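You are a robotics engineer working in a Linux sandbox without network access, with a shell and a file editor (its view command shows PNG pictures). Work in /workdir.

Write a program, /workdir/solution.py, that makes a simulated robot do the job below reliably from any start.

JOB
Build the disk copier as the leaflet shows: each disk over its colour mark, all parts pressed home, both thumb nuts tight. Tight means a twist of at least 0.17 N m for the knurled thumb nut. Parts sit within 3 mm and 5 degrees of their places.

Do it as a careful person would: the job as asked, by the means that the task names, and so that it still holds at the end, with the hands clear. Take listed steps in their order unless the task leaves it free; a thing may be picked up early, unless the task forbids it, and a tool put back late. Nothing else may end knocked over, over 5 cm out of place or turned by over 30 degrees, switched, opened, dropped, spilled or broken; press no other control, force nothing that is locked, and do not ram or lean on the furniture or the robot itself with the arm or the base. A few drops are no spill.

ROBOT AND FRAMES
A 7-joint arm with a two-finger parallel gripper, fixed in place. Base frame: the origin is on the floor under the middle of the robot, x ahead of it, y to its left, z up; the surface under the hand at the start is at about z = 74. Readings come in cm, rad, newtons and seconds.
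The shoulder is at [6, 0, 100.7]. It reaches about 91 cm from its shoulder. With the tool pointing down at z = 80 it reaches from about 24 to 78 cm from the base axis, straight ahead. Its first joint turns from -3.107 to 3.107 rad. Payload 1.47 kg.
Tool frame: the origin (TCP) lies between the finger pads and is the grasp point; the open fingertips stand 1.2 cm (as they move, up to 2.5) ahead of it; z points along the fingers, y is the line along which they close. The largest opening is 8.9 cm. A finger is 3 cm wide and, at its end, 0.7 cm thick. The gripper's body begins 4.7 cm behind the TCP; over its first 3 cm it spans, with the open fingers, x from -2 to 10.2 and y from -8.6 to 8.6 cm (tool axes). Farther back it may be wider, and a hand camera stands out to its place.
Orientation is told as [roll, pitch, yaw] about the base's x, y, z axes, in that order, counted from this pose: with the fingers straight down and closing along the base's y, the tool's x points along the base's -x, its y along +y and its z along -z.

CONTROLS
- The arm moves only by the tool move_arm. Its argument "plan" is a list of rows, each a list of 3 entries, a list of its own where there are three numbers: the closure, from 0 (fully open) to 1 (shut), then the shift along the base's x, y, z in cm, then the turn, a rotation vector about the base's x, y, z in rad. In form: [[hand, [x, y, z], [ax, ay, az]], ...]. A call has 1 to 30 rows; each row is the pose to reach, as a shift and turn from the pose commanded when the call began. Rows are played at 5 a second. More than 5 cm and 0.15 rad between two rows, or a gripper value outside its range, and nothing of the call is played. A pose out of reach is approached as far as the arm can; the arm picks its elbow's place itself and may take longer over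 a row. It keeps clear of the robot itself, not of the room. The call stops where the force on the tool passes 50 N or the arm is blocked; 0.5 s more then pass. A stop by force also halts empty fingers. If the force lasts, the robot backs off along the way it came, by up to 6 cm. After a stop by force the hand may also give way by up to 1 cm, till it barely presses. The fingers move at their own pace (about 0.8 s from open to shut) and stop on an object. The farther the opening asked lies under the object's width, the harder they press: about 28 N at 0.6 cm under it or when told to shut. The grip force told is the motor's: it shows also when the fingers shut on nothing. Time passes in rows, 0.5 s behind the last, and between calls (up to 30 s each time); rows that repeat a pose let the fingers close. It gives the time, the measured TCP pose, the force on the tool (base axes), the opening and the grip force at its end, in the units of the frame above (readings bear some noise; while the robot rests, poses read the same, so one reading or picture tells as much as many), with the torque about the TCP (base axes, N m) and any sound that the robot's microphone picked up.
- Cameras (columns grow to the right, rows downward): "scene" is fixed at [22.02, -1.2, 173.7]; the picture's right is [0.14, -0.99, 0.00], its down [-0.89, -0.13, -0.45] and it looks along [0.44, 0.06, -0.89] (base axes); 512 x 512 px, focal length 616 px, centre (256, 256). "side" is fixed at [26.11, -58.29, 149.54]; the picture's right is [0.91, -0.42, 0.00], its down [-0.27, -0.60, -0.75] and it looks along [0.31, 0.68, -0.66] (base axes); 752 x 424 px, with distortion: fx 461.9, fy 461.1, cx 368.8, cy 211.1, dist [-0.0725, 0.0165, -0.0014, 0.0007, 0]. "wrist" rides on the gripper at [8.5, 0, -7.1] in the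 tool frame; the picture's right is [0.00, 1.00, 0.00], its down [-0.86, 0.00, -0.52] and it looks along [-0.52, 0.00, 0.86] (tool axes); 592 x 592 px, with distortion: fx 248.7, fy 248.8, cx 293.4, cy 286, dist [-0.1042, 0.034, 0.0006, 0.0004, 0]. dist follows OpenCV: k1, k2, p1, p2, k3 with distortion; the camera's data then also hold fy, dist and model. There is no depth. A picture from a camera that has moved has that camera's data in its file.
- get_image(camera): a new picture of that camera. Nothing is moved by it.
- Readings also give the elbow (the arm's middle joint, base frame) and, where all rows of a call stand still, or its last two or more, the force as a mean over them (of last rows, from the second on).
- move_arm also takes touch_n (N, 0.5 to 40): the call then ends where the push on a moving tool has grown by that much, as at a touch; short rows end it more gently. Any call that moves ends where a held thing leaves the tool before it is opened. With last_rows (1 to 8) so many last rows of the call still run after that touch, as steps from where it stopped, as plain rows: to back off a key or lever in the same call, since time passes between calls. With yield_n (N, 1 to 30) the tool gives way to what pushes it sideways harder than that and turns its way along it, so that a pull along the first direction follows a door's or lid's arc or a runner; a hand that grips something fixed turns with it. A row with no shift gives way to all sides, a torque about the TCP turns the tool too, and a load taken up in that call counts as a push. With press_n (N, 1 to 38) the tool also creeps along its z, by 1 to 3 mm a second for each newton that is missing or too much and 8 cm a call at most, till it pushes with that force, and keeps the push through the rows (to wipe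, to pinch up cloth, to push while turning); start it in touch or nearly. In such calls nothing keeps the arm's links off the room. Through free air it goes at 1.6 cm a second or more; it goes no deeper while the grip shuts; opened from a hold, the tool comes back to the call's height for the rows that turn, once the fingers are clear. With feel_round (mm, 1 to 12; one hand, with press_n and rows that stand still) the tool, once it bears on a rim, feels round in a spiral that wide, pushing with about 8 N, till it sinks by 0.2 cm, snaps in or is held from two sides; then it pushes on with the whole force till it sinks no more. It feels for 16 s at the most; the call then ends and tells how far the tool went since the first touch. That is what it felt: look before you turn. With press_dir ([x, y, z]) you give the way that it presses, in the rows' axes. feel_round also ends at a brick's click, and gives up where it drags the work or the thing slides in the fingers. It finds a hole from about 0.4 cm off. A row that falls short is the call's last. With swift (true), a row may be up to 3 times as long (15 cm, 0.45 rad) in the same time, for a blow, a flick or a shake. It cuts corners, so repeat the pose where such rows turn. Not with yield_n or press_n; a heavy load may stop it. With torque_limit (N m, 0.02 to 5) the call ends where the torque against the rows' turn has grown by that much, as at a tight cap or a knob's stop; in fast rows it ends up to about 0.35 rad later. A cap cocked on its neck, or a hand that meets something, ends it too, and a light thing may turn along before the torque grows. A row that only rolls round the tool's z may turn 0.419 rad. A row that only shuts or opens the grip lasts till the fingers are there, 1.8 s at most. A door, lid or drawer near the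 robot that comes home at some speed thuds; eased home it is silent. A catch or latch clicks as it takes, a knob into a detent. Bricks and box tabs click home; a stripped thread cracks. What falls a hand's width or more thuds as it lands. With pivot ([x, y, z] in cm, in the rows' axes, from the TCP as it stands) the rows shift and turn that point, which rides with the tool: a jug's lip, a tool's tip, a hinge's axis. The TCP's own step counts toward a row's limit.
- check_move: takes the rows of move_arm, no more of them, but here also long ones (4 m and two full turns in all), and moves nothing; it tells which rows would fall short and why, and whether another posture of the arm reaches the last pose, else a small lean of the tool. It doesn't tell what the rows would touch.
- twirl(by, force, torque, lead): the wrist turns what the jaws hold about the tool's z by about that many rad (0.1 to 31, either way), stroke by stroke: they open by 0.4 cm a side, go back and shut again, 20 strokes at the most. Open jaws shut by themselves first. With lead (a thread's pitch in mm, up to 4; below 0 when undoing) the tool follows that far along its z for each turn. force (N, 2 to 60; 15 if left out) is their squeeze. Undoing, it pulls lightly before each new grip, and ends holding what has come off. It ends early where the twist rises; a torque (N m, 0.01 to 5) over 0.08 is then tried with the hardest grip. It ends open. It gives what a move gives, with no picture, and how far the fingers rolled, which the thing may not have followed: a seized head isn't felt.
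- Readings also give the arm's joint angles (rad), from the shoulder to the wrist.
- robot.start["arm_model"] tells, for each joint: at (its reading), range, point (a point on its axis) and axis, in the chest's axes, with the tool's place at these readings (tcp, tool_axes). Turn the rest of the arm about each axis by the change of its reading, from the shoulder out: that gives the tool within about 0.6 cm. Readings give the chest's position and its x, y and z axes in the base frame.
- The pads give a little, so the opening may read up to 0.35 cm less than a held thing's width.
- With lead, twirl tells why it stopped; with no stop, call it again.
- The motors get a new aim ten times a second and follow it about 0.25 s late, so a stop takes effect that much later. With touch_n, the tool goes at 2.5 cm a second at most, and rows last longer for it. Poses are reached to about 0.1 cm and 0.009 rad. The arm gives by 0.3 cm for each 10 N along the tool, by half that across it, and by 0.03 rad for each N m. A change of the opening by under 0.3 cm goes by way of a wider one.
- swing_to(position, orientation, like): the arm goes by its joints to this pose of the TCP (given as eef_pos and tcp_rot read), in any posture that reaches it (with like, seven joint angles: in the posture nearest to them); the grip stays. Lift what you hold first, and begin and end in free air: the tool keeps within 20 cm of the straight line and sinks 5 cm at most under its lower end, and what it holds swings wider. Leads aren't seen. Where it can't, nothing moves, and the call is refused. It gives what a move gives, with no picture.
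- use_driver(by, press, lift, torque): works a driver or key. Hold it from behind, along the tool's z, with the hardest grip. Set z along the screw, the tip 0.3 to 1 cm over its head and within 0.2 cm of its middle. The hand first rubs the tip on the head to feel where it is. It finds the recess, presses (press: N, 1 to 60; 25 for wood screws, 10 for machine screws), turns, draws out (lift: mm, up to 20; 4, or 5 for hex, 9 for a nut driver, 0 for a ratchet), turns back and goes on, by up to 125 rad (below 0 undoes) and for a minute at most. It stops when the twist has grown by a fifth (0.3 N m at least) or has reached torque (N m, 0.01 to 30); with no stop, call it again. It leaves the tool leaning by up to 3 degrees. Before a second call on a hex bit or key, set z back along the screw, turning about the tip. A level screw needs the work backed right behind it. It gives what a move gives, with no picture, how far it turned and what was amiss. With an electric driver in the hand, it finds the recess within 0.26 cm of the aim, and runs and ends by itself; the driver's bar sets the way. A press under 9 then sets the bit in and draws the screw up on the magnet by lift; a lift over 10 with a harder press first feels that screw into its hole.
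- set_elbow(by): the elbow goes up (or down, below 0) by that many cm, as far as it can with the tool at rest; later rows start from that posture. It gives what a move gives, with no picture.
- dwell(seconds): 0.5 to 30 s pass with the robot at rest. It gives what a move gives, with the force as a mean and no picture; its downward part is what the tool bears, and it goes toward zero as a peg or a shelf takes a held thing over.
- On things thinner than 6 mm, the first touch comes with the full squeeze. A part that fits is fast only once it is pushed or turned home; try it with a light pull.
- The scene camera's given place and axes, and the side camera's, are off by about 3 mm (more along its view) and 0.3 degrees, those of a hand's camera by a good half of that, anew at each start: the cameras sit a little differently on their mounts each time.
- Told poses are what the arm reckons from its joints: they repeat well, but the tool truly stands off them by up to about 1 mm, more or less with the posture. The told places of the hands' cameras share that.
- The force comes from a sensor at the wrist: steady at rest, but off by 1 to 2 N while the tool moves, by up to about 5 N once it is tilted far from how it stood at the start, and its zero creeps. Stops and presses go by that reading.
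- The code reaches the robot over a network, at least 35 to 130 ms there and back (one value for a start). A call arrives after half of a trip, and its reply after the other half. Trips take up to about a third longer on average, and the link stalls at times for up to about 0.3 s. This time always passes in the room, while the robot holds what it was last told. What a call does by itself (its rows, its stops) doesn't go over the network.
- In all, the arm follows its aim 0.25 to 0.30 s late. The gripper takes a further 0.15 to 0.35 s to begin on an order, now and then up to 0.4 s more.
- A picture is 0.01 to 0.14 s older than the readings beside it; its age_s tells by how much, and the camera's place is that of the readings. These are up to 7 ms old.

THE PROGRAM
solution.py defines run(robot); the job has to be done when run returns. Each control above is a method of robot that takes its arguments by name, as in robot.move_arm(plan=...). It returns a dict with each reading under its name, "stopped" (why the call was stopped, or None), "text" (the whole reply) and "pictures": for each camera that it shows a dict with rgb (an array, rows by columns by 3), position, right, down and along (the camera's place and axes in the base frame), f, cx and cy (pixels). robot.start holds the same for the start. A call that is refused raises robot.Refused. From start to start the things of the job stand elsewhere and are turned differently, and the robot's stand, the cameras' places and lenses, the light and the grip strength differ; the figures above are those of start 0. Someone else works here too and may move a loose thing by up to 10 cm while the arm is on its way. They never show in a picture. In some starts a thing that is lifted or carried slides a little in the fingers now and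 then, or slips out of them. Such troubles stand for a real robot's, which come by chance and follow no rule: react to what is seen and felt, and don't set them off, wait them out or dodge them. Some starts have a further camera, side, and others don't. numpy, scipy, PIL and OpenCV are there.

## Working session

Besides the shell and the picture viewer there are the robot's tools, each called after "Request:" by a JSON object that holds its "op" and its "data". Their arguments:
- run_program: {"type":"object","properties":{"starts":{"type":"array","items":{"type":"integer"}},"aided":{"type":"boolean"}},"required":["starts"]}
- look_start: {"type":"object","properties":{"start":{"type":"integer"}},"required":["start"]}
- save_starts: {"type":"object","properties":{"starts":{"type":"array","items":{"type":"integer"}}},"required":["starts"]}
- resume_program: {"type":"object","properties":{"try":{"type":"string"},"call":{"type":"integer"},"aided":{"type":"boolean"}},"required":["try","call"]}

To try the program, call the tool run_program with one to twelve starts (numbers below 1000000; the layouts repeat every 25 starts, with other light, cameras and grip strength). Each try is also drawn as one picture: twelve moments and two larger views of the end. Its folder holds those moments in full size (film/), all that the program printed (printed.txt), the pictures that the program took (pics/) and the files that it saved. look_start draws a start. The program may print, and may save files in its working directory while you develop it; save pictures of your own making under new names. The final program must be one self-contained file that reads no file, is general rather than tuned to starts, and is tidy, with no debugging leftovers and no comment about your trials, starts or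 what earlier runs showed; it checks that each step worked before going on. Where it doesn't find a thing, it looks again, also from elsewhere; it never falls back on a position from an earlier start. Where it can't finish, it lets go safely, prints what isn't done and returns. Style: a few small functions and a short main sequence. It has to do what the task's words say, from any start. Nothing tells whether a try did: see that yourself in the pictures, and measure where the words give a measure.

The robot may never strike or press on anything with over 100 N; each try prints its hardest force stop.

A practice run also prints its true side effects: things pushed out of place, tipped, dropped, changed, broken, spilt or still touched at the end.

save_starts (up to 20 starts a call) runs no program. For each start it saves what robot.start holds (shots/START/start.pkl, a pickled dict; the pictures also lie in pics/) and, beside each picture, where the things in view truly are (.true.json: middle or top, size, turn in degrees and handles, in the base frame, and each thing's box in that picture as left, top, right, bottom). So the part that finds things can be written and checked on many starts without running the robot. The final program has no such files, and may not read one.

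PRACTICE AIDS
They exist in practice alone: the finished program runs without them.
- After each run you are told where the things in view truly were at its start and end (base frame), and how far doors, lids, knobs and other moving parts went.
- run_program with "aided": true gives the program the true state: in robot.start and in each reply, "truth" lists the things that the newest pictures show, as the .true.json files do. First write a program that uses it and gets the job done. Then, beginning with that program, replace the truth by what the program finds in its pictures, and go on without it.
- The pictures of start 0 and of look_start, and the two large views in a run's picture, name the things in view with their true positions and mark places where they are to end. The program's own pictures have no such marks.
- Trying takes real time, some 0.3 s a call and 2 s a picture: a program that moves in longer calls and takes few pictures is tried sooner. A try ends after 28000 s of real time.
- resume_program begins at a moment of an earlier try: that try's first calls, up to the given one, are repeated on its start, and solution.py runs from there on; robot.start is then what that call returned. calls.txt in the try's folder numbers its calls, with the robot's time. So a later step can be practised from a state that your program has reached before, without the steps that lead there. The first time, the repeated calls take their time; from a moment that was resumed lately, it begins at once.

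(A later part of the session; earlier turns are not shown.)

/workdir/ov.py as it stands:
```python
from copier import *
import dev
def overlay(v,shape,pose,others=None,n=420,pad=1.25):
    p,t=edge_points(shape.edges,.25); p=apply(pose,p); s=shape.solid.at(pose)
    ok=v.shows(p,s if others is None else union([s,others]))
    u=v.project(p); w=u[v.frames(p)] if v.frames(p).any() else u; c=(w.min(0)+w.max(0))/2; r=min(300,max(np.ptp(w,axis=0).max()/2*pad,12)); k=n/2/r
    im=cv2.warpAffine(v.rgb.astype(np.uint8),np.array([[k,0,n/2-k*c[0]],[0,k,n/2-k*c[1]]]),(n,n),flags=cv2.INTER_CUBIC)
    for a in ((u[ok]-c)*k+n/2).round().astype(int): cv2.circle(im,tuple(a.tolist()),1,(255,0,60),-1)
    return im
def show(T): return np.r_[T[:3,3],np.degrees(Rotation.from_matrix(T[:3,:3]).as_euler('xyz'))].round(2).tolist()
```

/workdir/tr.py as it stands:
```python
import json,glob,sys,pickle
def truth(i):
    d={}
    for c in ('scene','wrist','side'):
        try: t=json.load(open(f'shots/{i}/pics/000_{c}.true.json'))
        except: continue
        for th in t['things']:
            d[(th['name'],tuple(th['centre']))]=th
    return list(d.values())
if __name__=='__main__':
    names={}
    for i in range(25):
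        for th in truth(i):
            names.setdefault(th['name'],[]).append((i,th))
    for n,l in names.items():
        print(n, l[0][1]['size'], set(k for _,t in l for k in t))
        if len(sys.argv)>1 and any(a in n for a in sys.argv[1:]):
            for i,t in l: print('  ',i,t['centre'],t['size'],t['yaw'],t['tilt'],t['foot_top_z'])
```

```bash
cd /workdir && cat src/60_job* src/70_main* && cat dx.py
```

```text
# ---------------------------------------------------------------- handling

NUDGES = [0.1 * np.sqrt(k) * np.array([np.cos(2.4 * k), np.sin(2.4 * k)]) for k in range(14)]
Goal = namedtuple("Goal", "holder place depth")      # a pose in a holder's frame, at the bottom of a slot that deep


class Handler(Scout):
    """Takes parts, carries them and leaves them."""

    def __init__(self, robot):
        super().__init__(robot)
        self.origin, self.width = None, 0      # where the held part came from, and the opening that holds it
        self.missed = []      # tool poses in which the fingers did not get a part

    def plan(self, name, grasps, goals, drawbacks, rise):
        """The best way to carry a part; it shuns grasps that have failed."""
        for missed in self.missed:
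            tool = inverse(self.bench.poses[name]) @ missed
            grasps = [(width, tools, hold + 3 * nearly(tools, tool, 1.5, 0.4)) for width, tools, hold in grasps]
        return plan_carry(self.linkage, self.bench, name, grasps, goals, drawbacks, rise)

    def pick(self, name, plan):
        """Looks at a part from above and from close by, and lifts it with the planned grasp."""
        arm, poses = self.arm, self.bench.poses
        self.travel(self.overhead(poses[name] @ plan.tool))
        arm.open(plan.width + REACH_IN)
        far = arm.look()
        self.sight(name, [far], 0.3)
        grip = poses[name] @ plan.tool
        self.travel(shift(0, 0, span(SHAPES[name].solid.at(poses[name]))[1] + 1 - apply(grip, 2.6 * Z)[2]) @ grip)
        near = arm.look()
        if name in LOOSE:
            self.sight(name, [near], 0.15)
        self.sight(name, [far, near], 0.15)
        grip = poses[name] @ plan.tool
        if not arm.move(grip, 1.0, touch_n=6):
            arm.open(0)
        if arm.closure < 1 or abs(arm.opening - plan.width) > 0.4:
            self.missed.append(grip)
            raise Trouble(f"the fingers did not get the {name}")
        error = inverse(grip) @ arm.pose
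        tool = plan.tool @ shift(error[:3, 3] * (1, 0, 1)) @ turn(rotation_between(np.eye(4), error) * Y)
        self.held, self.grasp, self.width = name, inverse(tool), arm.opening
        self.origin, self.bench.holders[name] = (poses[name], self.bench.holders[name]), None
        must(arm.rise(2.5, 0.8))

    def check_grasp(self, view):
        """Finds where the part is in the fingers, in case it has slid or swung."""
        shape, tool = SHAPES[self.held], self.arm.pose
        side, closing, along = tool[:3, :3].T
        ways = np.array([[*0.04 * closing, 0, 0, 0], [*0.04 * side, 0, 0, 0], [0, 0, 0.04, *0.005 * along],
                         [0, 0, 0.6, 0, 0, 0], [*0.3 * side, 0, 0, 0], [0, 0, 0, *0.1 * closing]])
        still, slid, swung = (fit(shape, tool @ self.grasp, [view], self.bench.solids(self.held), ways[:count],
                                  apply(tool, 1.5 * Z)) for count in (3, 4, 6))
        if swung.share > max(1.35 * still.share, 1.35 * slid.share, 0.5):
            self.grasp = inverse(tool) @ swung.pose
        elif slid.share > 1.12 * still.share:
            self.slide((slid.pose - tool @ self.grasp)[2, 3])
        return still, slid, swung

    def slide(self, rise):
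        self.grasp = inverse(self.arm.pose) @ shift(0, 0, rise) @ self.arm.pose @ self.grasp

    def tool_over(self, goal, height, nudge=(0, 0)):
        return self.bench.poses[goal.holder] @ shift(nudge, height) @ goal.place @ inverse(self.grasp)

    def height_over(self, goal):
        return (self.arm.pose @ self.grasp - self.bench.poses[goal.holder] @ goal.place)[2, 3]

    def aim_at(self, holder, doubt):
        """Looks at the held part and at what it is to go into, unless it hides that."""
        view = self.arm.look()
        self.check_grasp(view)
        if self.held != "top bar":
            self.confirm(holder, [view], loose(doubt, 0.05 * doubt, 0.001))

    def hover(self, goal):
        """Carries the held part to just above a slot, taking aim on the way."""
        self.travel(self.overhead(self.tool_over(goal, goal.depth)))
        self.aim_at(goal.holder, 0.3)
        self.travel(self.tool_over(goal, goal.depth + 1.5))
        self.aim_at(goal.holder, 0.1)

    def touch(self, goal, nudge):
        """Lets the held part down a little way into a slot; tells whether it met something."""
        self.arm.move(self.tool_over(goal, goal.depth + 1.5, nudge), touch_n=6)
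        return self.arm.move(self.tool_over(goal, goal.depth - 0.7, nudge), 0.25, touch_n=4)

    def sidle(self, goal, nudge):
        """Leads a disk in corner first, pushing a wall that leans inward out of its way; tells whether it met something."""
        arm, corner = self.arm, shift(0, 3.5, 0)
        tilted = goal._replace(place=goal.place @ corner @ turn(-0.17 * X) @ inverse(corner))
        arm.move(self.tool_over(tilted, goal.depth + 1, nudge - 0.5 * Y[:2]), 1.5, touch_n=6)
        if arm.rise(-1.45, 0.25, touch_n=4):
            return True
        arm.move(self.tool_over(tilted, goal.depth - 0.45, nudge + 0.45 * Y[:2]), 0.1, touch_n=2.5)
        pivot = arm.aim @ self.grasp @ corner @ shift(0.4 * Z)
        upright = pivot @ turn(0.17 * X) @ inverse(pivot) @ arm.aim
        return arm.move(upright, 0.2, touch_n=4) or arm.move(self.tool_over(goal, goal.depth - 0.7, nudge), 0.1, touch_n=4)

    def goes_in(self, goal, nudge, enter, slack, force):
        """Tries once to push the held part down its slot, and takes it back up if it stays higher than the slack."""
        arm, heard = self.arm, self.arm.snaps
        if not enter(goal, nudge) and self.height_over(goal) > 1:
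            arm.rise(0.7 - self.height_over(goal), 0.4, touch_n=8)
        if self.height_over(goal) < 0.9 and arm.snaps == heard:
            arm.rise(-self.height_over(goal) - (0.6 if force else 0), 0.15, touch_n=force or 5)
        if arm.snaps > heard or self.height_over(goal) < slack:
            return True
        must(arm.rise(goal.depth + 1.5 - self.height_over(goal), 1.5))
        return False

    def lower(self, goal, force):
        """Puts the held part into a slot, and pushes it on to the bottom with a force; it feels for the way in."""
        self.hover(goal)
        if self.goes_in(goal, (0, 0), self.touch, 0.2, force):
            return
        if goal.depth > 1 and self.touch(goal, (0, 0.7 * np.sign(goal.place[1, 3] + 0.1))):
            self.slide(goal.depth - self.height_over(goal))
            must(self.arm.rise(1.5))
        enter = self.sidle if goal.depth > 5 else self.touch
        for nudge in NUDGES:
            if goal.depth < 1:
                self.aim_at(goal.holder, 0.1)
            if self.goes_in(goal, nudge, enter, np.clip(goal.depth - 0.7, 0.2, 0.9), force):
                return
        raise Trouble(f"the {self.held} does not go in")

    def release(self, pose, holder=None):
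        """Leaves the held part at a pose, and lifts the fingers over it."""
        name, self.held = self.held, None
        self.arm.open(self.arm.opening + LET_GO)
        self.bench.put(name, pose, holder)
        must(self.arm.rise(span(SHAPES[name].solid.at(pose))[1] + 2 - apply(self.arm.aim, 2.6 * Z)[2], 1.5))

    def set_down(self, pose, holder=None):
        """Leaves the held part in a holder's slot, or on what lies under the pose."""
        if holder in ("rack", "tray"):
            place = inverse(self.bench.poses[holder]) @ pose
            self.lower(Goal(holder, place, SLAB - place[2, 3]), 4)
        else:
            self.travel(shift(0, 0, 1.5) @ pose @ inverse(self.grasp))
            self.check_grasp(self.arm.look())
            self.arm.move(shift(0, 0, -0.7) @ pose @ inverse(self.grasp), 0.25, touch_n=3)
        self.release(pose, holder)

    def set_aside(self, name):
        """Stands a part on a free spot, upright if that can be done and else on its side; tells whether it could."""
        shape, spots = SHAPES[name], free_spots(self.bench, name, self.shoulder)
        for attitudes in (ATTITUDES[:1], ATTITUDES[1:5], ATTITUDES[5:]):
            goals = np.array([resting(shape, spot, turn(k * PI / 4 * Z) @ attitude)
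                              for spot in spots for k in range(8) for attitude in attitudes])
            drawbacks = righting_costs(self.linkage, self.bench, name, goals)
            sag = 0.6 if name in NUTS else 0      # a nut is so low that the fingertips may meet the table first
            plan = self.plan(name, grasps_of(name), shift(0, 0, sag) @ goals, drawbacks, 3)
            if plan.cost < np.inf:
                self.pick(name, plan)
                self.set_down(goals[plan.goal])
                self.sight(name, [self.arm.look()], 0.4)
                return True
        return False

    def press(self, name):
        """Presses on a part's top with the shut fingertips; tells how far above its seat it stays."""
        arm, seat = self.arm, self.bench.seat(name)
        tools = np.array([seat @ turn(k * PI / 4 * Z) @ DOWN @ turn(lean * axis)
                          for k in range(8) for axis in (X, Y) for lean in np.arange(-4, 5) * 0.12])
        tips = box(1.5, 0.7, (fingertip(0), fingertip(0))).corners() @ tools[:, :3, :3].swapaxes(1, 2)
        lowest = tips[..., 2:] < tips[..., 2:].min(1, keepdims=True) + 0.01
        tools[:, :3, 3] = apply(seat, top_of(SHAPES[name])) - (tips * lowest).sum(1) / lowest.sum(1)
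        costs = tightness(self.linkage, tools, hand_solid(0), 3, self.bench.solids(name)) + lean_cost(tools)
        if costs.min() == np.inf:
            raise Trouble(f"the fingers cannot press the {name}")
        tool = tools[np.argmin(costs + 0.1 * np.linalg.norm(rotation_between(arm.aim, tools), axis=1))]
        self.travel(self.overhead(tool))
        arm.open(0)
        self.travel(shift(0, 0, 2.5) @ tool)
        arm.rise(-3, 0.3, touch_n=4)
        arm.rise(-2.5, 0.15, touch_n=20)
        left = arm.pose[2, 3] - tool[2, 3]
        must(arm.move(shift(0, 0, 2.5) @ tool))
        return left

    def let_go(self):
        """Puts back what the fingers still hold, or else sets it down where it is, and lifts the hand clear."""
        arm = self.arm
        if self.held and arm.opening > self.width - 0.15:
            try:
                self.set_down(*self.origin)
            except Trouble:
                if self.held and arm.opening > self.width - 0.15:
                    arm.rise(TABLE - arm.aim[2, 3], 0.4, touch_n=4)
        if self.held:
            self.bench.forget(self.held)
        self.held = None
        arm.open(arm.opening + LET_GO)
        arm.rise(5, 1.5)
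        self.travel(self.overhead(arm.aim))


# ---------------------------------------------------------------- the job

AWKWARD = 7      # a plan that costs more than this is worth a new grasp on the way


class Job(Handler):
    """Fits the parts to the base."""

    def plan_fitting(self, name):
        """The plan that takes a part straight to its seat, its place there, and how far above that it is left."""
        seat = self.bench.seats[name]
        choices = [(flat(*seat[:4]) @ alike, early) for alike in SHAPES[name].alike
                   for early in ((0, 1.3) if "disk" in name else (0,))]
        goals = np.array([self.bench.poses["base"] @ shift(0, 0, early) @ place for place, early in choices])
        grasps = turning_grasps() if name in NUTS else grasps_of(name)
        plan = self.plan(name, grasps, goals, [1.5 * early for _, early in choices], seat.mouth - seat.z + 2)
        return plan, *choices[plan.goal or 0]

    def make_way(self, name):
        """Stands a part where it can be taken better, or else one of its neighbours; tells whether it could."""
        return any(self.set_aside(other) for other in [name] * (name in LOOSE) + self.bench.neighbours(name, 10))

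    def prepare(self, name):
        """Moves loose parts till there is a good way to take a part to its seat, and returns that way."""
        for moves in range(6):
            riders = [other for other in self.bench.neighbours(name, 0.6) if name == "top bar"
                      and span(SHAPES[other].solid.at(self.bench.poses[other]))[1] > TABLE + RESTS + 0.4]
            plan, place, early = self.plan_fitting(name)
            awkward = plan.cost == np.inf or (plan.cost > AWKWARD and name in LOOSE and moves < 2)
            if not (riders or awkward) or not self.make_way([*riders, name][0]):
                break
        if plan.cost == np.inf:
            raise Trouble(f"the fingers cannot get at the {name}")
        return plan, place, early

    def bring(self, name):
        """Takes a part to its seat and leaves it there."""
        seat = self.bench.seats[name]
        for _ in range(3):
            plan, place, early = self.prepare(name)
            self.pick(name, plan)
            if name not in NUTS:
                force = 0 if early else 12 if seat.snaps else 5
                self.lower(Goal("base", shift(0, 0, early) @ place, seat.mouth - seat.z - early), force)
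            elif not self.start_thread(seat):
                self.set_down(*self.origin)
                self.bench.poses[name] = self.bench.poses[name] @ shift(1.2 * Z) @ turn(PI * X)      # it is upside down
                continue
            return self.release(self.bench.poses["base"] @ place, "base")
        raise Trouble(f"the {name} takes the thread neither way up")

    def wound_back(self, tool):
        """A pose of the tool, turned about its own axis so that the wrist has room for a stroke."""
        tools = np.array([tool @ turn(k * PI / 12 * Z) for k in range(24)])
        return tools[np.argmin(abs(self.linkage.solve(tools)[0][:, 6] + 1.3))]

    def start_thread(self, seat):
        """Sets the held nut on its stud and turns it till it withstands a light pull; False if it just slides over the stud."""
        arm, base = self.arm, self.bench.poses["base"]
        place = inverse(base) @ self.wound_back(base @ flat(*seat[:4]) @ inverse(self.grasp)) @ self.grasp
        goal = Goal("base", flat(*seat[:3], heading(place[:3, 0])), seat.mouth - seat.z)
        self.hover(goal)
        for nudge in NUDGES:
            must(arm.move(self.tool_over(goal, goal.depth + 0.8, nudge)))
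            arm.move(self.tool_over(goal, -0.1, nudge), 0.15, touch_n=4)
            if self.height_over(goal) < 0.25 and not arm.rise(1.5, 0.15, touch_n=6):
                return False
            turned = twist((arm.aim @ self.grasp)[:3, 3], np.array([0, 0, -0.1, 0, 0, -2.6])) @ arm.aim
            must(arm.move(turned))
            if arm.rise(0.8, 0.1, touch_n=3):
                must(arm.move(shift(0, 0, 0.05) @ turned))
                return True
        raise Trouble(f"the {self.held} does not take the thread")

    def tighten(self, name):
        """Runs a nut down its stud till the twist rises, and pulls it up well over the twist asked for."""
        arm, seat = self.arm, self.bench.seat(name)
        for turns in (4, 2, 2, 2, 2):
            tool = self.wound_back(seat @ shift(0, 0, 0.2 + fingertip(2.4) + PITCH * turns) @ DOWN)
            arm.open(2.4 + REACH_IN)
            self.travel(shift(0, 0, 3) @ tool)
            must(arm.move(tool, 1.0, touch_n=6))
            tight = "twist" in (arm.twirl(2 * PI * turns, lead=10 * PITCH, torque=0.22) or "")
            if tight:
                arm.twirl(2.0, lead=10 * PITCH, torque=0.3)
            arm.open(2.4 + REACH_IN)
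            must(arm.rise(3.5, 1.5))
            if tight:
                return
        raise Trouble(f"the {name} does not get tight")

    def stands_proud(self, name):
        """Looks whether a part stands higher than its seat; it is trouble if it is not there at all."""
        match = self.refit(name, [self.arm.look()], loose(0.05, 0.01, 0.4, 0.005))
        if match.share < 0.35:
            raise Trouble(f"the {name} does not show in its seat")
        return (match.pose - self.bench.seat(name))[2, 3] > 0.3

    def secure(self, name, heard):
        """Makes sure that a part in its seat is home: heard to snap, seen to be down, pressed or screwed tight."""
        if name in NUTS:
            self.tighten(name)
            if self.stands_proud(name):
                raise Trouble(f"the {name} has not gone down")
        elif self.arm.snaps == heard and (self.bench.seats[name].snaps or self.stands_proud(name)):
            if self.press(name) > 0.25 and self.arm.snaps == heard:
                raise Trouble(f"the {name} does not go home")

    def install(self, name):
        """Fits a part; after trouble it lets go, looks where things are and tries again."""
        heard = self.arm.snaps
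        for attempt in range(6):
            try:
                if attempt:
                    self.let_go()
                    self.look_again(name)
                if not self.bench.fitted(name):
                    self.bring(name)
                return self.secure(name, heard)
            except Trouble as trouble:
                print(f"Trouble with the {name}: {trouble}.")
        raise Trouble(f"the {name} could not be fitted")


def run(robot):
    job, undone = Job(robot), list(SEATS)
    try:
        job.get_bearings()
        while undone:
            job.install(undone[0])
            undone.pop(0)
        print("The copier is built, and both nuts are tight.")
    except Trouble as trouble:
        print(f"Stopped, since {trouble}. Not done: {', '.join(undone)}.")
    try:
        job.let_go()
    except Trouble as trouble:
        print(f"The hand is not clear: {trouble}.")
"""dev: logging Job"""
import sys; sys.path.insert(0,'/workdir')
from tw import *
import copier
from dv import Log
from ov import show
import pickle,traceback,time,os
from tr import truth
KEY={'power module':'black power module','heat sink':'gold heat sink','fan':'square case fan','boot stick':'purple boot stick','dust filter':'white dust filter','base':'disk copier base','top bar':'top bar'}
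def key(n): return KEY.get(n) or ('copier memory module' if 'memory' in n else 'ribbed guide wall' if 'wall' in n else n+' caddy')
def start_no():
    try: return int(os.getcwd().split('start')[-1].split('_')[0])
    except Exception: return None
def layout():
    d=os.getcwd(); n=start_no(); os.chdir('/workdir')
    try: return truth(n%25)
    finally: os.chdir(d)
class J(Job):
    def __init__(s,R):
        Job.__init__(s,R); s.R=R; s.say=R.say; s.looks=[]; s.npic=0; look=s.arm.look
        def look2():
            v=look(); s.npic+=1; v.k=s.npic; return v
        copier.print=lambda *a:(print(*a),s.say('PRINT',*a)); s.arm.look=look2; loc=copier.locate
        def locate2(shape,spot,sights,*a):
            t=time.process_time(); r=loc(shape,spot,sights,*a); n=[k for k in SHAPES if SHAPES[k] is shape][0]
            s.say('locate',n,spot.round(1),len(sights),round(r[0],2),show(r[1]),*s.true(n,r[1]),'cpu',round(time.process_time()-t,1))
            s.looks.append((n,spot,[v.k for v,_ in sights],dict(s.bench.poses),[],s.arm.mount,s.white,r)); pickle.dump(s.looks,open('looks.pkl','wb')); return r
        copier.locate=locate2
    def true(s,n,pose):
        c=apply(pose,middle_of(SHAPES[n])); l=[t for t in s.R.truth or [] if t['name']==key(n)]
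        if not l: return ()
        t=min(l,key=lambda t:np.linalg.norm(t['centre']-c)); return 'T',(t['centre']-c).round(2).tolist(),'yaw',round(float(np.degrees(wrap(2*(np.radians(t['yaw'])-heading(pose[:3,0])))/2)),1),'tilt',t['tilt']
    def refit(s,n,v,d,*a,**k):
        m=Job.refit(s,n,v,d,*a,**k); s.say('refit',n,show(inverse(s.bench.poses[n])@m.pose),round(m.share,2),m.count,*s.true(n,m.pose)); return m
    def colour_order(s,*a):
        r=Job.colour_order(s,*a); s.say('order',r[0],round(r[1],2)); return r
    def check_grasp(s,v):
        g=s.grasp; m=Job.check_grasp(s,v); s.say('inhand',show(inverse(g)@s.grasp) if g is not s.grasp else 'same',[round(x.share,2) for x in m or ()],'TAKEN' if g is not s.grasp else '',*s.true(s.held,s.arm.pose@s.grasp))
    def lower(s,g,*a,**k):
        Job.lower(s,g,*a,**k); s.say('lowered',show(inverse(s.bench.poses[g.holder]@g.place)@s.arm.pose@s.grasp))
    def plan(s,n,*a):
        t=time.process_time(); p=Job.plan(s,n,*a); s.say('PLAN',n,round(p.cost,2),p.width,None if p.tool is None else show(p.tool@DOWN),p.goal,'cpu',round(time.process_time()-t,1)); return p
    def install(s,n):
        s.say('STEP',n,'call',s.R.n); s.dump(f'state_{s.R.n}.pkl'); Job.install(s,n)
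    def look_again(s,n):
        s.say('AGAIN',n,'call',s.R.n); s.dump(f'state_{s.R.n}.pkl'); Job.look_again(s,n)
    def set_aside(s,n): s.say('ASIDE',n); return Job.set_aside(s,n)
    def stands_proud(s,n): s.say('PROUD?'); return Job.stands_proud(s,n)
    def survey(s,r):
        try: Job.survey(s,r)
        finally:
            for n,p in s.bench.poses.items():
                if n not in s.bench.slots or n=='top bar': s.say('AT',n,show(p),*s.true(n,p))
    def slide(s,r): s.say('slide',round(r,2)); Job.slide(s,r)
    def press(s,n):
        r=Job.press(s,n); s.say('pressed',r); return r
    def fresh(s,run):
        import glob; f=min(glob.glob(f'/workdir/runs/{run}/state_*.pkl'),key=lambda f:int(f.split('_')[-1][:-4])); aim=s.arm.aim; s.load(f); s.arm.aim=aim; s.arm.closure=0.0
        s.travel(raised(s.linkage,aim,TABLE+HIGH))
    def dump(s,f='state.pkl'): pickle.dump((s.bench,s.arm.mount,s.arm.aim,s.arm.closure,s.held,s.grasp,s.white),open(f,'wb'))
    def load(s,f): s.bench,s.arm.mount,s.arm.aim,s.arm.closure,s.held,s.grasp,s.white=pickle.load(open(f,'rb')); s.arm.sure=False
def runner(main):
    def run(robot):
        R=Log(robot)
        try: main(R,R.say)
        except Exception: R.say(traceback.format_exc())
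        import resource; R.say('cpu',round(time.process_time()),'MB',resource.getrusage(0).ru_maxrss//1024)
    return run
```

```bash
cd /workdir && cat src/30_vision* src/35_find*
```

```text
# ---------------------------------------------------------------- pictures

GAMMA = 2.2
LIGHT = (np.arange(256, dtype=np.float32) / 255) ** GAMMA      # the light that each pixel value stands for


class View:
    """A picture with its camera; hand is the solid that hides part of it."""

    def __init__(self, picture, hand=None):
        u, _, vt = np.linalg.svd(np.array([picture[k] for k in ("right", "down", "along")]).T)
        self.told = shift(picture["position"])
        self.told[:3, :3] = u @ vt
        self.pose, self.hand = self.told, hand
        self.focal = np.array([picture["f"], picture.get("fy", picture["f"])])
        self.centre = np.array([picture["cx"], picture["cy"]]) - 0.5
        self.dist = picture.get("dist", np.zeros(5))
        self.rgb = np.ascontiguousarray(picture["rgb"], np.uint8)
        self.eye = self.pose[:3, 3]

    def correct(self, mount):
        self.pose = self.told @ mount
        self.eye = self.pose[:3, 3]
        return self

    def project(self, points):
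        local = (points - self.eye) @ self.pose[:3, :3]
        depth = np.maximum(local[..., 2], 1e-3)
        x, y = local[..., 0] / depth, local[..., 1] / depth
        k1, k2, p1, p2, k3 = self.dist
        r = x * x + y * y
        bend = 1 + r * (k1 + r * (k2 + r * k3))
        bent = [x * bend + 2 * p1 * x * y + p2 * (r + 2 * x * x), y * bend + p1 * (r + 2 * y * y) + 2 * p2 * x * y]
        return np.clip(np.stack(bent, -1) * self.focal + self.centre, -1e4, 1e4)

    def frames(self, points, border=3):
        pixels = self.project(points)
        return ((pixels > border) & (pixels < np.array(self.rgb.shape[1::-1]) - 1 - border)).all(-1)

    def shows(self, points, solids):
        solids = solids if self.hand is None else union([solids, self.hand])
        seen = self.frames(points)
        seen[seen] = ray_hits(self.eye, points[seen] - self.eye, solids, 0.01) > 0.999
        return seen


def sample(image, pixels):
    grid = pixels.reshape(len(pixels), -1, 2).astype(np.float32)
    values = cv2.remap(image, grid, None, cv2.INTER_LINEAR, borderMode=cv2.BORDER_REPLICATE)
    return values.reshape(pixels.shape[:-1] + image.shape[2:])


def edge_points(edges, spacing):
    """Points along the edges, and the edges' directions there."""
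    along = edges[:, 1] - edges[:, 0]
    counts = np.maximum(2, np.round(np.linalg.norm(along, axis=1) / spacing)).astype(int)
    which = np.repeat(np.arange(len(edges)), counts)
    share = np.concatenate([(np.arange(c) + 0.5) / c for c in counts])
    return edges[which, 0] + along[which] * share[:, None], unit(along[which])


STEP = 0.5      # px between the samples of an edge profile


def edge_profiles(view, points, tangents, width):
    """How strong an edge the picture has beside each point, from 0 to 1, and the way across it."""
    pixels = view.project(points)
    along = unit(view.project(points + 0.01 * tangents) - pixels)
    across = along[:, ::-1] * (1, -1)
    offsets = np.arange(-width - 1, width + 2) * STEP
    line = pixels[:, None] + offsets[:, None] * across[:, None]
    light = sample(cv2.LUT(view.rgb, LIGHT), np.stack([line + k * along[:, None] for k in (-1, 0, 1)], 1)).mean(1)
    level = ndimage.maximum_filter1d(light.mean(-1), 13, axis=1)[:, 1:-1] + 1e-4
    steps = np.linalg.norm(light[:, 2:] - light[:, :-2], axis=-1)
    return steps / (1.1 * level + 0.35 * level ** (1 - 1 / GAMMA)), across


Match = namedtuple("Match", "pose share count")      # share: of its edge points, how many were found


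def twist(centre, amounts):
    """The motion by a shift and a turn about a centre."""
    return shift(centre + amounts[:3]) @ turn(amounts[3:]) @ shift(-centre)


def loose(xy, yaw, z=0.02, lean=0.001):
    """How far off a standing thing's pose may be: one row for each way that it can move."""
    return np.diag([xy, xy, z, lean, lean, yaw])


def observe(views, points, tangents, solids, motions, scale):
    """Edge profiles at the points that show, and the px by which each of the motions carries them."""
    shown = [(view, view.shows(points, solids)) for view in views]
    shown = [(view, seen) for view, seen in shown if seen.any()]
    if not shown:
        return np.zeros((0, 25)), np.zeros((0, len(motions)))
    slides = [np.stack([view.project(points[seen] + 1e-3 * m[seen]) - view.project(points[seen]) for m in motions], 1)
              * 1e3 for view, seen in shown]
    spread = scale * np.percentile(np.linalg.norm(np.concatenate(slides), axis=(1, 2)), 80)
    width = int(np.clip(2 * spread / STEP, 12, 120))
    found = [edge_profiles(view, points[seen], tangents[seen], width) for view, seen in shown]
    return (np.concatenate([strength for strength, _ in found]),
            np.concatenate([np.einsum("nki,ni->nk", s, across) for s, (_, across) in zip(slides, found)]))


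def best_amounts(profiles, slopes, prior, scale):
    """A narrowing random search for the amounts of motion that bring most points on to edges."""
    random = np.random.default_rng(0)
    telling = np.linalg.norm(slopes, axis=1)
    keep = random.permutation(np.flatnonzero(telling >= 0.15 * np.percentile(telling, 95)))[:900]
    support, slopes = profiles[keep] / (profiles[keep] + 0.15), slopes[keep] / STEP
    rows, middle = np.arange(len(support))[:, None], support.shape[1] // 2
    tries = np.zeros((1, len(prior)))
    for count, size in ((1500, 1.0), (500, 0.35), (300, 0.12), (200, 0.05)):
        blur = np.clip(0.2 * size * scale * np.median(np.linalg.norm(slopes, axis=1)), 0.6, 4)
        sharp = ndimage.gaussian_filter1d(support, blur, axis=1) - ndimage.gaussian_filter1d(support, 7, axis=1)
        sharp[:, [0, -1]] = 0
        fresh = tries[np.arange(count) % len(tries)] + size * scale * random.normal(size=(count, len(prior)))
        tries = np.concatenate([tries, fresh])
        places = np.clip(np.rint(slopes @ tries.T).astype(int) + middle, 0, 2 * middle)
        scores = sharp[rows, places].mean(0) * np.exp(-0.02 * ((tries + prior) ** 2).sum(1))
        tries = tries[np.argsort(-scores)[:12]]
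    return tries[0]


def nearest_edges(profiles):
    """For each profile, how many px off its nearest clear edge lies, and how clear it is."""
    offsets = (np.arange(profiles.shape[1]) - profiles.shape[1] // 2) * STEP
    peaks = np.where(profiles >= ndimage.maximum_filter1d(profiles, 3, axis=1), profiles / (profiles + 0.15), 0)
    at = np.clip((peaks * np.exp(-offsets ** 2 / 4.5)).argmax(1), 1, len(offsets) - 2)
    rows = np.arange(len(profiles))
    a, b, c = (profiles[rows, at + k] for k in (-1, 0, 1))
    fine = np.clip((a - c) / (2 * (a - 2 * b + c) - 1e-9), -1, 1)
    return offsets[at] + fine * STEP, np.clip((b - 0.03) / 0.07, 0, 1)


def polish(offsets, weights, slopes, prior):
    """Robust least squares for the amounts of motion that close the offsets."""
    amounts = np.zeros(len(prior))
    for _ in range(8):
        w = weights / (1 + ((offsets - slopes @ amounts) / 0.6) ** 2)
        amounts = np.linalg.solve(slopes.T @ (w[:, None] * slopes) + 4 * np.eye(len(prior)),
                                  slopes.T @ (w * offsets) - 4 * prior)
    return amounts


def fit(shape, pose, views, others, doubt, centre=None, searches=(1.0, 0.3)):
    """Moves a shape, within the doubt about its pose, till its edges lie on those of the views."""
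    length = np.linalg.norm(shape.edges[:, 1] - shape.edges[:, 0], axis=1).sum()
    points, tangents = edge_points(shape.edges, np.clip(length / 500, 0.2, 0.6))
    centre = apply(pose, middle_of(shape)) if centre is None else centre
    total, now = np.zeros(len(doubt)), pose
    for scale in (*searches, 0, 0):
        world = apply(now, points)
        motions = [way[:3] + np.cross(way[3:], world - centre) for way in doubt]
        profiles, slopes = observe(views, world, tangents @ now[:3, :3].T, union([others, shape.solid.at(now)]),
                                   motions, scale)
        if len(profiles) < 12:
            return Match(pose, 0.0, 0)
        if scale:
            total += best_amounts(profiles, slopes, total, scale)
        else:
            offsets, weights = nearest_edges(profiles)
            amounts = polish(offsets, weights, slopes, total)
            total += amounts
        now = twist(centre, total @ doubt) @ pose
    return Match(now, float((weights * np.exp(-(offsets - slopes @ amounts) ** 2 / 1.0)).mean()), len(weights))


def middle_of(shape):
    corners = shape.solid.corners()
    return (corners.min(0) + corners.max(0)) / 2


# ---------------------------------------------------------------- finding things

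# Redness and yellowness, their spread, and the range of the logarithm of lightness, with its softness.
COLOURS = {
    "beige": (0.04, 0.15, 0.04, -1.1, 0.5, 0.1), "paper": (0.012, 0.045, 0.02, -0.25, 0.6, 0.08),
    "dark": (-0.05, -0.04, 0.14, -9, -0.6, 0.08), "black": (-0.02, -0.03, 0.1, -9, -0.85, 0.17),
    "gold": (0.2, 0.72, 0.24, -1.3, 0.6, 0.1), "purple": (0.27, -0.33, 0.16, -1.4, 0.4, 0.1),
    "pink": (0.24, 0.06, 0.08, -0.9, 0.4, 0.1), "grey": (-0.02, -0.02, 0.05, -0.8, -0.1, 0.08),
    "red": (0.95, 0.48, 0.25, -1.6, 0.3, 0.1), "orange": (0.62, 0.72, 0.2, -1.4, 0.4, 0.1),
    "yellow": (0.13, 0.9, 0.22, -1.2, 0.6, 0.1), "green": (-0.6, 0.25, 0.22, -1.6, 0.3, 0.1),
    "blue": (-0.3, -0.6, 0.25, -1.8, 0.3, 0.1), "white": (0.0, 0.02, 0.05, -0.3, 0.9, 0.1),
}


def white_of(views):
    """The colour of the gripper's grey body, at the lightness of the room's lighter surfaces."""
    body = np.mean([np.median(view.rgb[-60:, 200:400], axis=(0, 1)) for view in views], axis=0)
    return body / body.mean() * np.percentile([view.rgb[:450:4, ::4].mean(-1) for view in views], 75)


def likeness(rgb, colour):
    """How much white-balanced pixels look of a colour, from 0 to 1."""
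    redness, yellowness, spread, darkest, lightest, soft = COLOURS[colour]
    r, g, b = np.moveaxis(rgb, -1, 0)
    level = (r + g + b) / 3 + 0.045
    off = ((r - g) / level - redness) ** 2 + (((r + g) / 2 - b) / level - yellowness) ** 2
    light = np.log(level - 0.035)
    return np.exp(-(off / spread ** 2) ** 2 / 8) / (1 + np.exp((darkest - light) / soft) + np.exp((light - lightest) / soft))


def colour_layers(view, colour, white, covers):
    """For each pixel, its likeness to the colour and a weight: both are 0 where the hand or the covers are."""
    free = np.pad(np.ones(np.subtract(view.rgb.shape[:2], 2), np.float32), 1)
    solid = union([view.hand, *covers])
    ends = solid.corners().reshape(-1, 8, 3)[:, BOX_EDGES]
    points = np.linspace(ends[:, :, 0], ends[:, :, 1], 9, axis=1).reshape(len(ends), -1, 3)
    for pixels, ahead in zip(view.project(points), (points - view.eye) @ view.pose[:3, 2] > 1):
        if ahead.any():
            cv2.fillConvexPoly(free, cv2.convexHull(pixels[ahead].astype(np.int32)), 0)
    return np.dstack([free * likeness(cv2.GaussianBlur(np.float32(view.rgb), None, 0.8) / np.float32(white), colour), free]).astype(np.float32)


def colour_at(points, sights):
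    """How much points look of a colour, on average over the sights: views with their colour layers."""
    sums = sum(sample(layers, view.project(points)) for view, layers in sights)
    return sums[..., 0] / (sums[..., 1] + 0.7)


def probes(shape):
    """A shape's largest boxes, a width of border that suits it, and points just within them and at that width outside."""
    volumes = shape.solid.halves.prod(1)
    largest, random = np.argsort(-volumes)[:4], np.random.default_rng(0)
    body = Boxes(shape.solid.poses[largest], shape.solid.halves[largest])
    which = np.repeat(random.choice(len(largest), 24, p=volumes[largest] / volumes[largest].sum()), 4)
    surface = (random.uniform(-1, 1, (24, 1, 3)) * [(1, 1, 1), (1, -1, -1), (-1, 1, -1), (-1, -1, 1)]).reshape(-1, 3)
    surface /= abs(surface).max(1, keepdims=True)
    border = np.clip(0.1 * body.halves.max() + 0.3, 0.45, 1.2)
    inner, outer = (np.einsum("kij,kj->ki", body.poses[which, :3, :3], surface * np.maximum(body.halves[which] + grow, 0))
                    + body.poses[which, :3, 3] for grow in (-0.35 * border, border))
    return body, border, inner[:48], outer


def contrast(shape, poses, sights):
    """For each pose, how much more of its colour shows within a shape's outline than round it, and how well its marks show."""
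    body, border, inner, outer = probes(shape)
    points = np.r_[inner, outer, shape.marks] @ poses[:, :3, :3].swapaxes(1, 2) + poses[:, None, :3, 3]
    within, around, on_marks, by_marks = np.zeros((4, len(poses), 2))
    for view, layers in sights:
        eyes = np.einsum("nij,ni->nj", poses[:, :3, :3], view.eye - poses[:, :3, 3])[:, None]
        inside, outside, marks = np.split(sample(layers, view.project(points)), np.cumsum([len(inner), len(outer)]), axis=1)
        marks = marks * (unit(eyes - shape.marks)[..., 2:] > 0.25)
        within += inside.sum(1)
        around += (outside * (ray_hits(eyes, outer - eyes, body, -0.35 * border) == np.inf)[..., None]).sum(1)
        on_marks += marks[:, :8].sum(1)
        by_marks += marks[:, 8:].sum(1)
    marked = (by_marks[:, 0] - on_marks[:, 0] - 0.15 * by_marks[:, 1]) / (by_marks[:, 1] + 8)
    return within[:, 0] / (within[:, 1] + 25) - (around[:, 0] + 3) / (around[:, 1] + 10) + np.minimum(marked, 0.45)


def moved(poses, centres, amounts):
    """Poses after shifts and turns about centres."""
    turns = Rotation.from_rotvec(amounts[:, 3:]).as_matrix()
    result = poses.copy()
    result[:, :3] = turns @ poses[:, :3]
    result[:, :3, 3] += centres + amounts[:, :3] - np.einsum("nij,nj->ni", turns, centres)
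    return result


def climb(shape, poses, sights, doubt, others):
    """Lets the best of many poses climb, by steps within the doubt, to where the shape stands out most."""
    middle = np.r_[middle_of(shape), 1]
    core = Boxes(shape.solid.poses[:1], np.maximum(shape.solid.halves[:1] - 0.4, 0))

    def merit(poses):
        sunk = np.minimum(gap(poses[:, None] @ core.poses, core.halves, others, 0.0), 0)
        return contrast(shape, poses, sights) + 0.5 * sunk

    merits = merit(poses)
    for count, size in zip(len(poses) / 25 * 0.8 ** np.arange(12), 0.82 ** np.arange(12)):
        keep = np.argsort(-merits)[:int(count) + 2]
        parents = np.repeat(poses[keep], 8, axis=0)
        young = moved(parents, (parents @ middle)[:, :3], size * RANDOM.normal(size=(len(parents), len(doubt))) @ doubt)
        family = np.concatenate([poses[keep, None], young.reshape(-1, 8, 4, 4)], axis=1)
        merits = np.c_[merits[keep], merit(young).reshape(-1, 8)]
        poses, merits = family[np.arange(len(keep)), merits.argmax(1)], merits.max(1)
    return poses[merits.argmax()], merits.max()


def search(shape, sights, points, others, rest=None, yaws=(-PI, PI), count=1500):
    """Where near the points a shape stands out most, and how much: in any attitude, or shifted and turned from a rest."""
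    chances = colour_at(points, sights).ravel().astype(float) ** 3 + 1e-9
    spots = RANDOM.choice(points.reshape(-1, 3), count, p=chances / chances.sum())
    poses, step = np.tile(np.eye(4) if rest is None else rest, (count, 1, 1)), 0.25 + 0.15 * shape.solid.halves.max()
    if rest is None:
        poses[::2, :3, :3] = Rotation.random(count // 2, RANDOM).as_matrix()
    middles = (poses @ shape.solid.poses[0])[:, :3, 3]
    poses = moved(poses, middles, np.c_[(spots - middles) * (1, 1, rest is None), np.outer(RANDOM.uniform(*yaws, count), Z)])
    return climb(shape, poses, sights, loose(step, 0.25, step, 0.2) if rest is None else loose(step, 0.15, 0, 0), others)


def lattice(centre, reach, heights, step):
    """Points on a grid round the origin of a frame, at some heights; reach: one number, or one for x and one for y."""
    xs, ys = (np.arange(-r, r + step / 2, step) for r in np.broadcast_to(reach, 2))
    return apply(centre, np.stack(np.meshgrid(xs, ys, heights), -1).reshape(len(ys), -1, 3))


def top_of(shape):
    """The middle of a shape's top."""
    corners = shape.solid.corners()
    return corners[corners[:, 2] > corners[:, 2].max() - 0.01].mean(0)


def resting(shape, spot, attitude):
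    """The pose of a shape that lies on a spot in some attitude."""
    pose = attitude @ shift(-middle_of(shape))
    return shift(spot - span(shape.solid.at(pose))[0] * Z) @ pose


def locate(shape, spot, sights, others, floors):
    """How well a shape near a spot suits colours and edges, and its pose: flat on one of the floors, or leaning."""
    middle, views, leaning, roughs = middle_of(shape), [view for view, _ in sights], loose(0.2, 0.13, 0.2, 0.13), []
    for reach in shape.solid.halves.max() * np.array([1, 1, 0.5, 0.3, 0.3, 0.1, 0.1]):
        roughs.append(search(shape, sights, lattice(shift(spot), reach, np.linspace(-0.3, 0.3, 3) * reach, reach / 4), others))
        roughs.sort(key=lambda rough: -rough[1])
        spot = apply(roughs[0][0], middle)
    rests = [resting(shape, spot * (1, 1, 0) + floor * Z, attitude) for floor in floors for attitude in ATTITUDES]
    starts = [(*search(shape, sights, spot[None, None], others, rest, count=150), loose(0.15, 0.08), 0.08)
              for rest in rests if abs(apply(rest, middle)[2] - spot[2]) < 1.2]
    poses = [pose for pose, _ in roughs[:3]]
    for vector in Rotation.create_group("O").as_rotvec():
        pose = poses[0] @ twist(middle, np.r_[0, 0, 0, vector])
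        if not any(nearly(pose, other @ alike, 99, 0.1) for other in poses for alike in shape.alike):
            poses.append(pose)
    starts += [(pose, merit, leaning, 0) for pose, merit in zip(poses, contrast(shape, np.array(poses), sights))]
    found, best = [], max(merit for _, merit, _, _ in starts)
    for pose, merit, doubt, bonus in starts:
        if merit > best - 0.25:
            match = fit(shape, pose, views, others, doubt)
            found.append((contrast(shape, match.pose[None], sights)[0] + match.share + bonus + 0.05 * pose[2, 2], match.pose))
    return max(found, key=lambda entry: entry[0])
```

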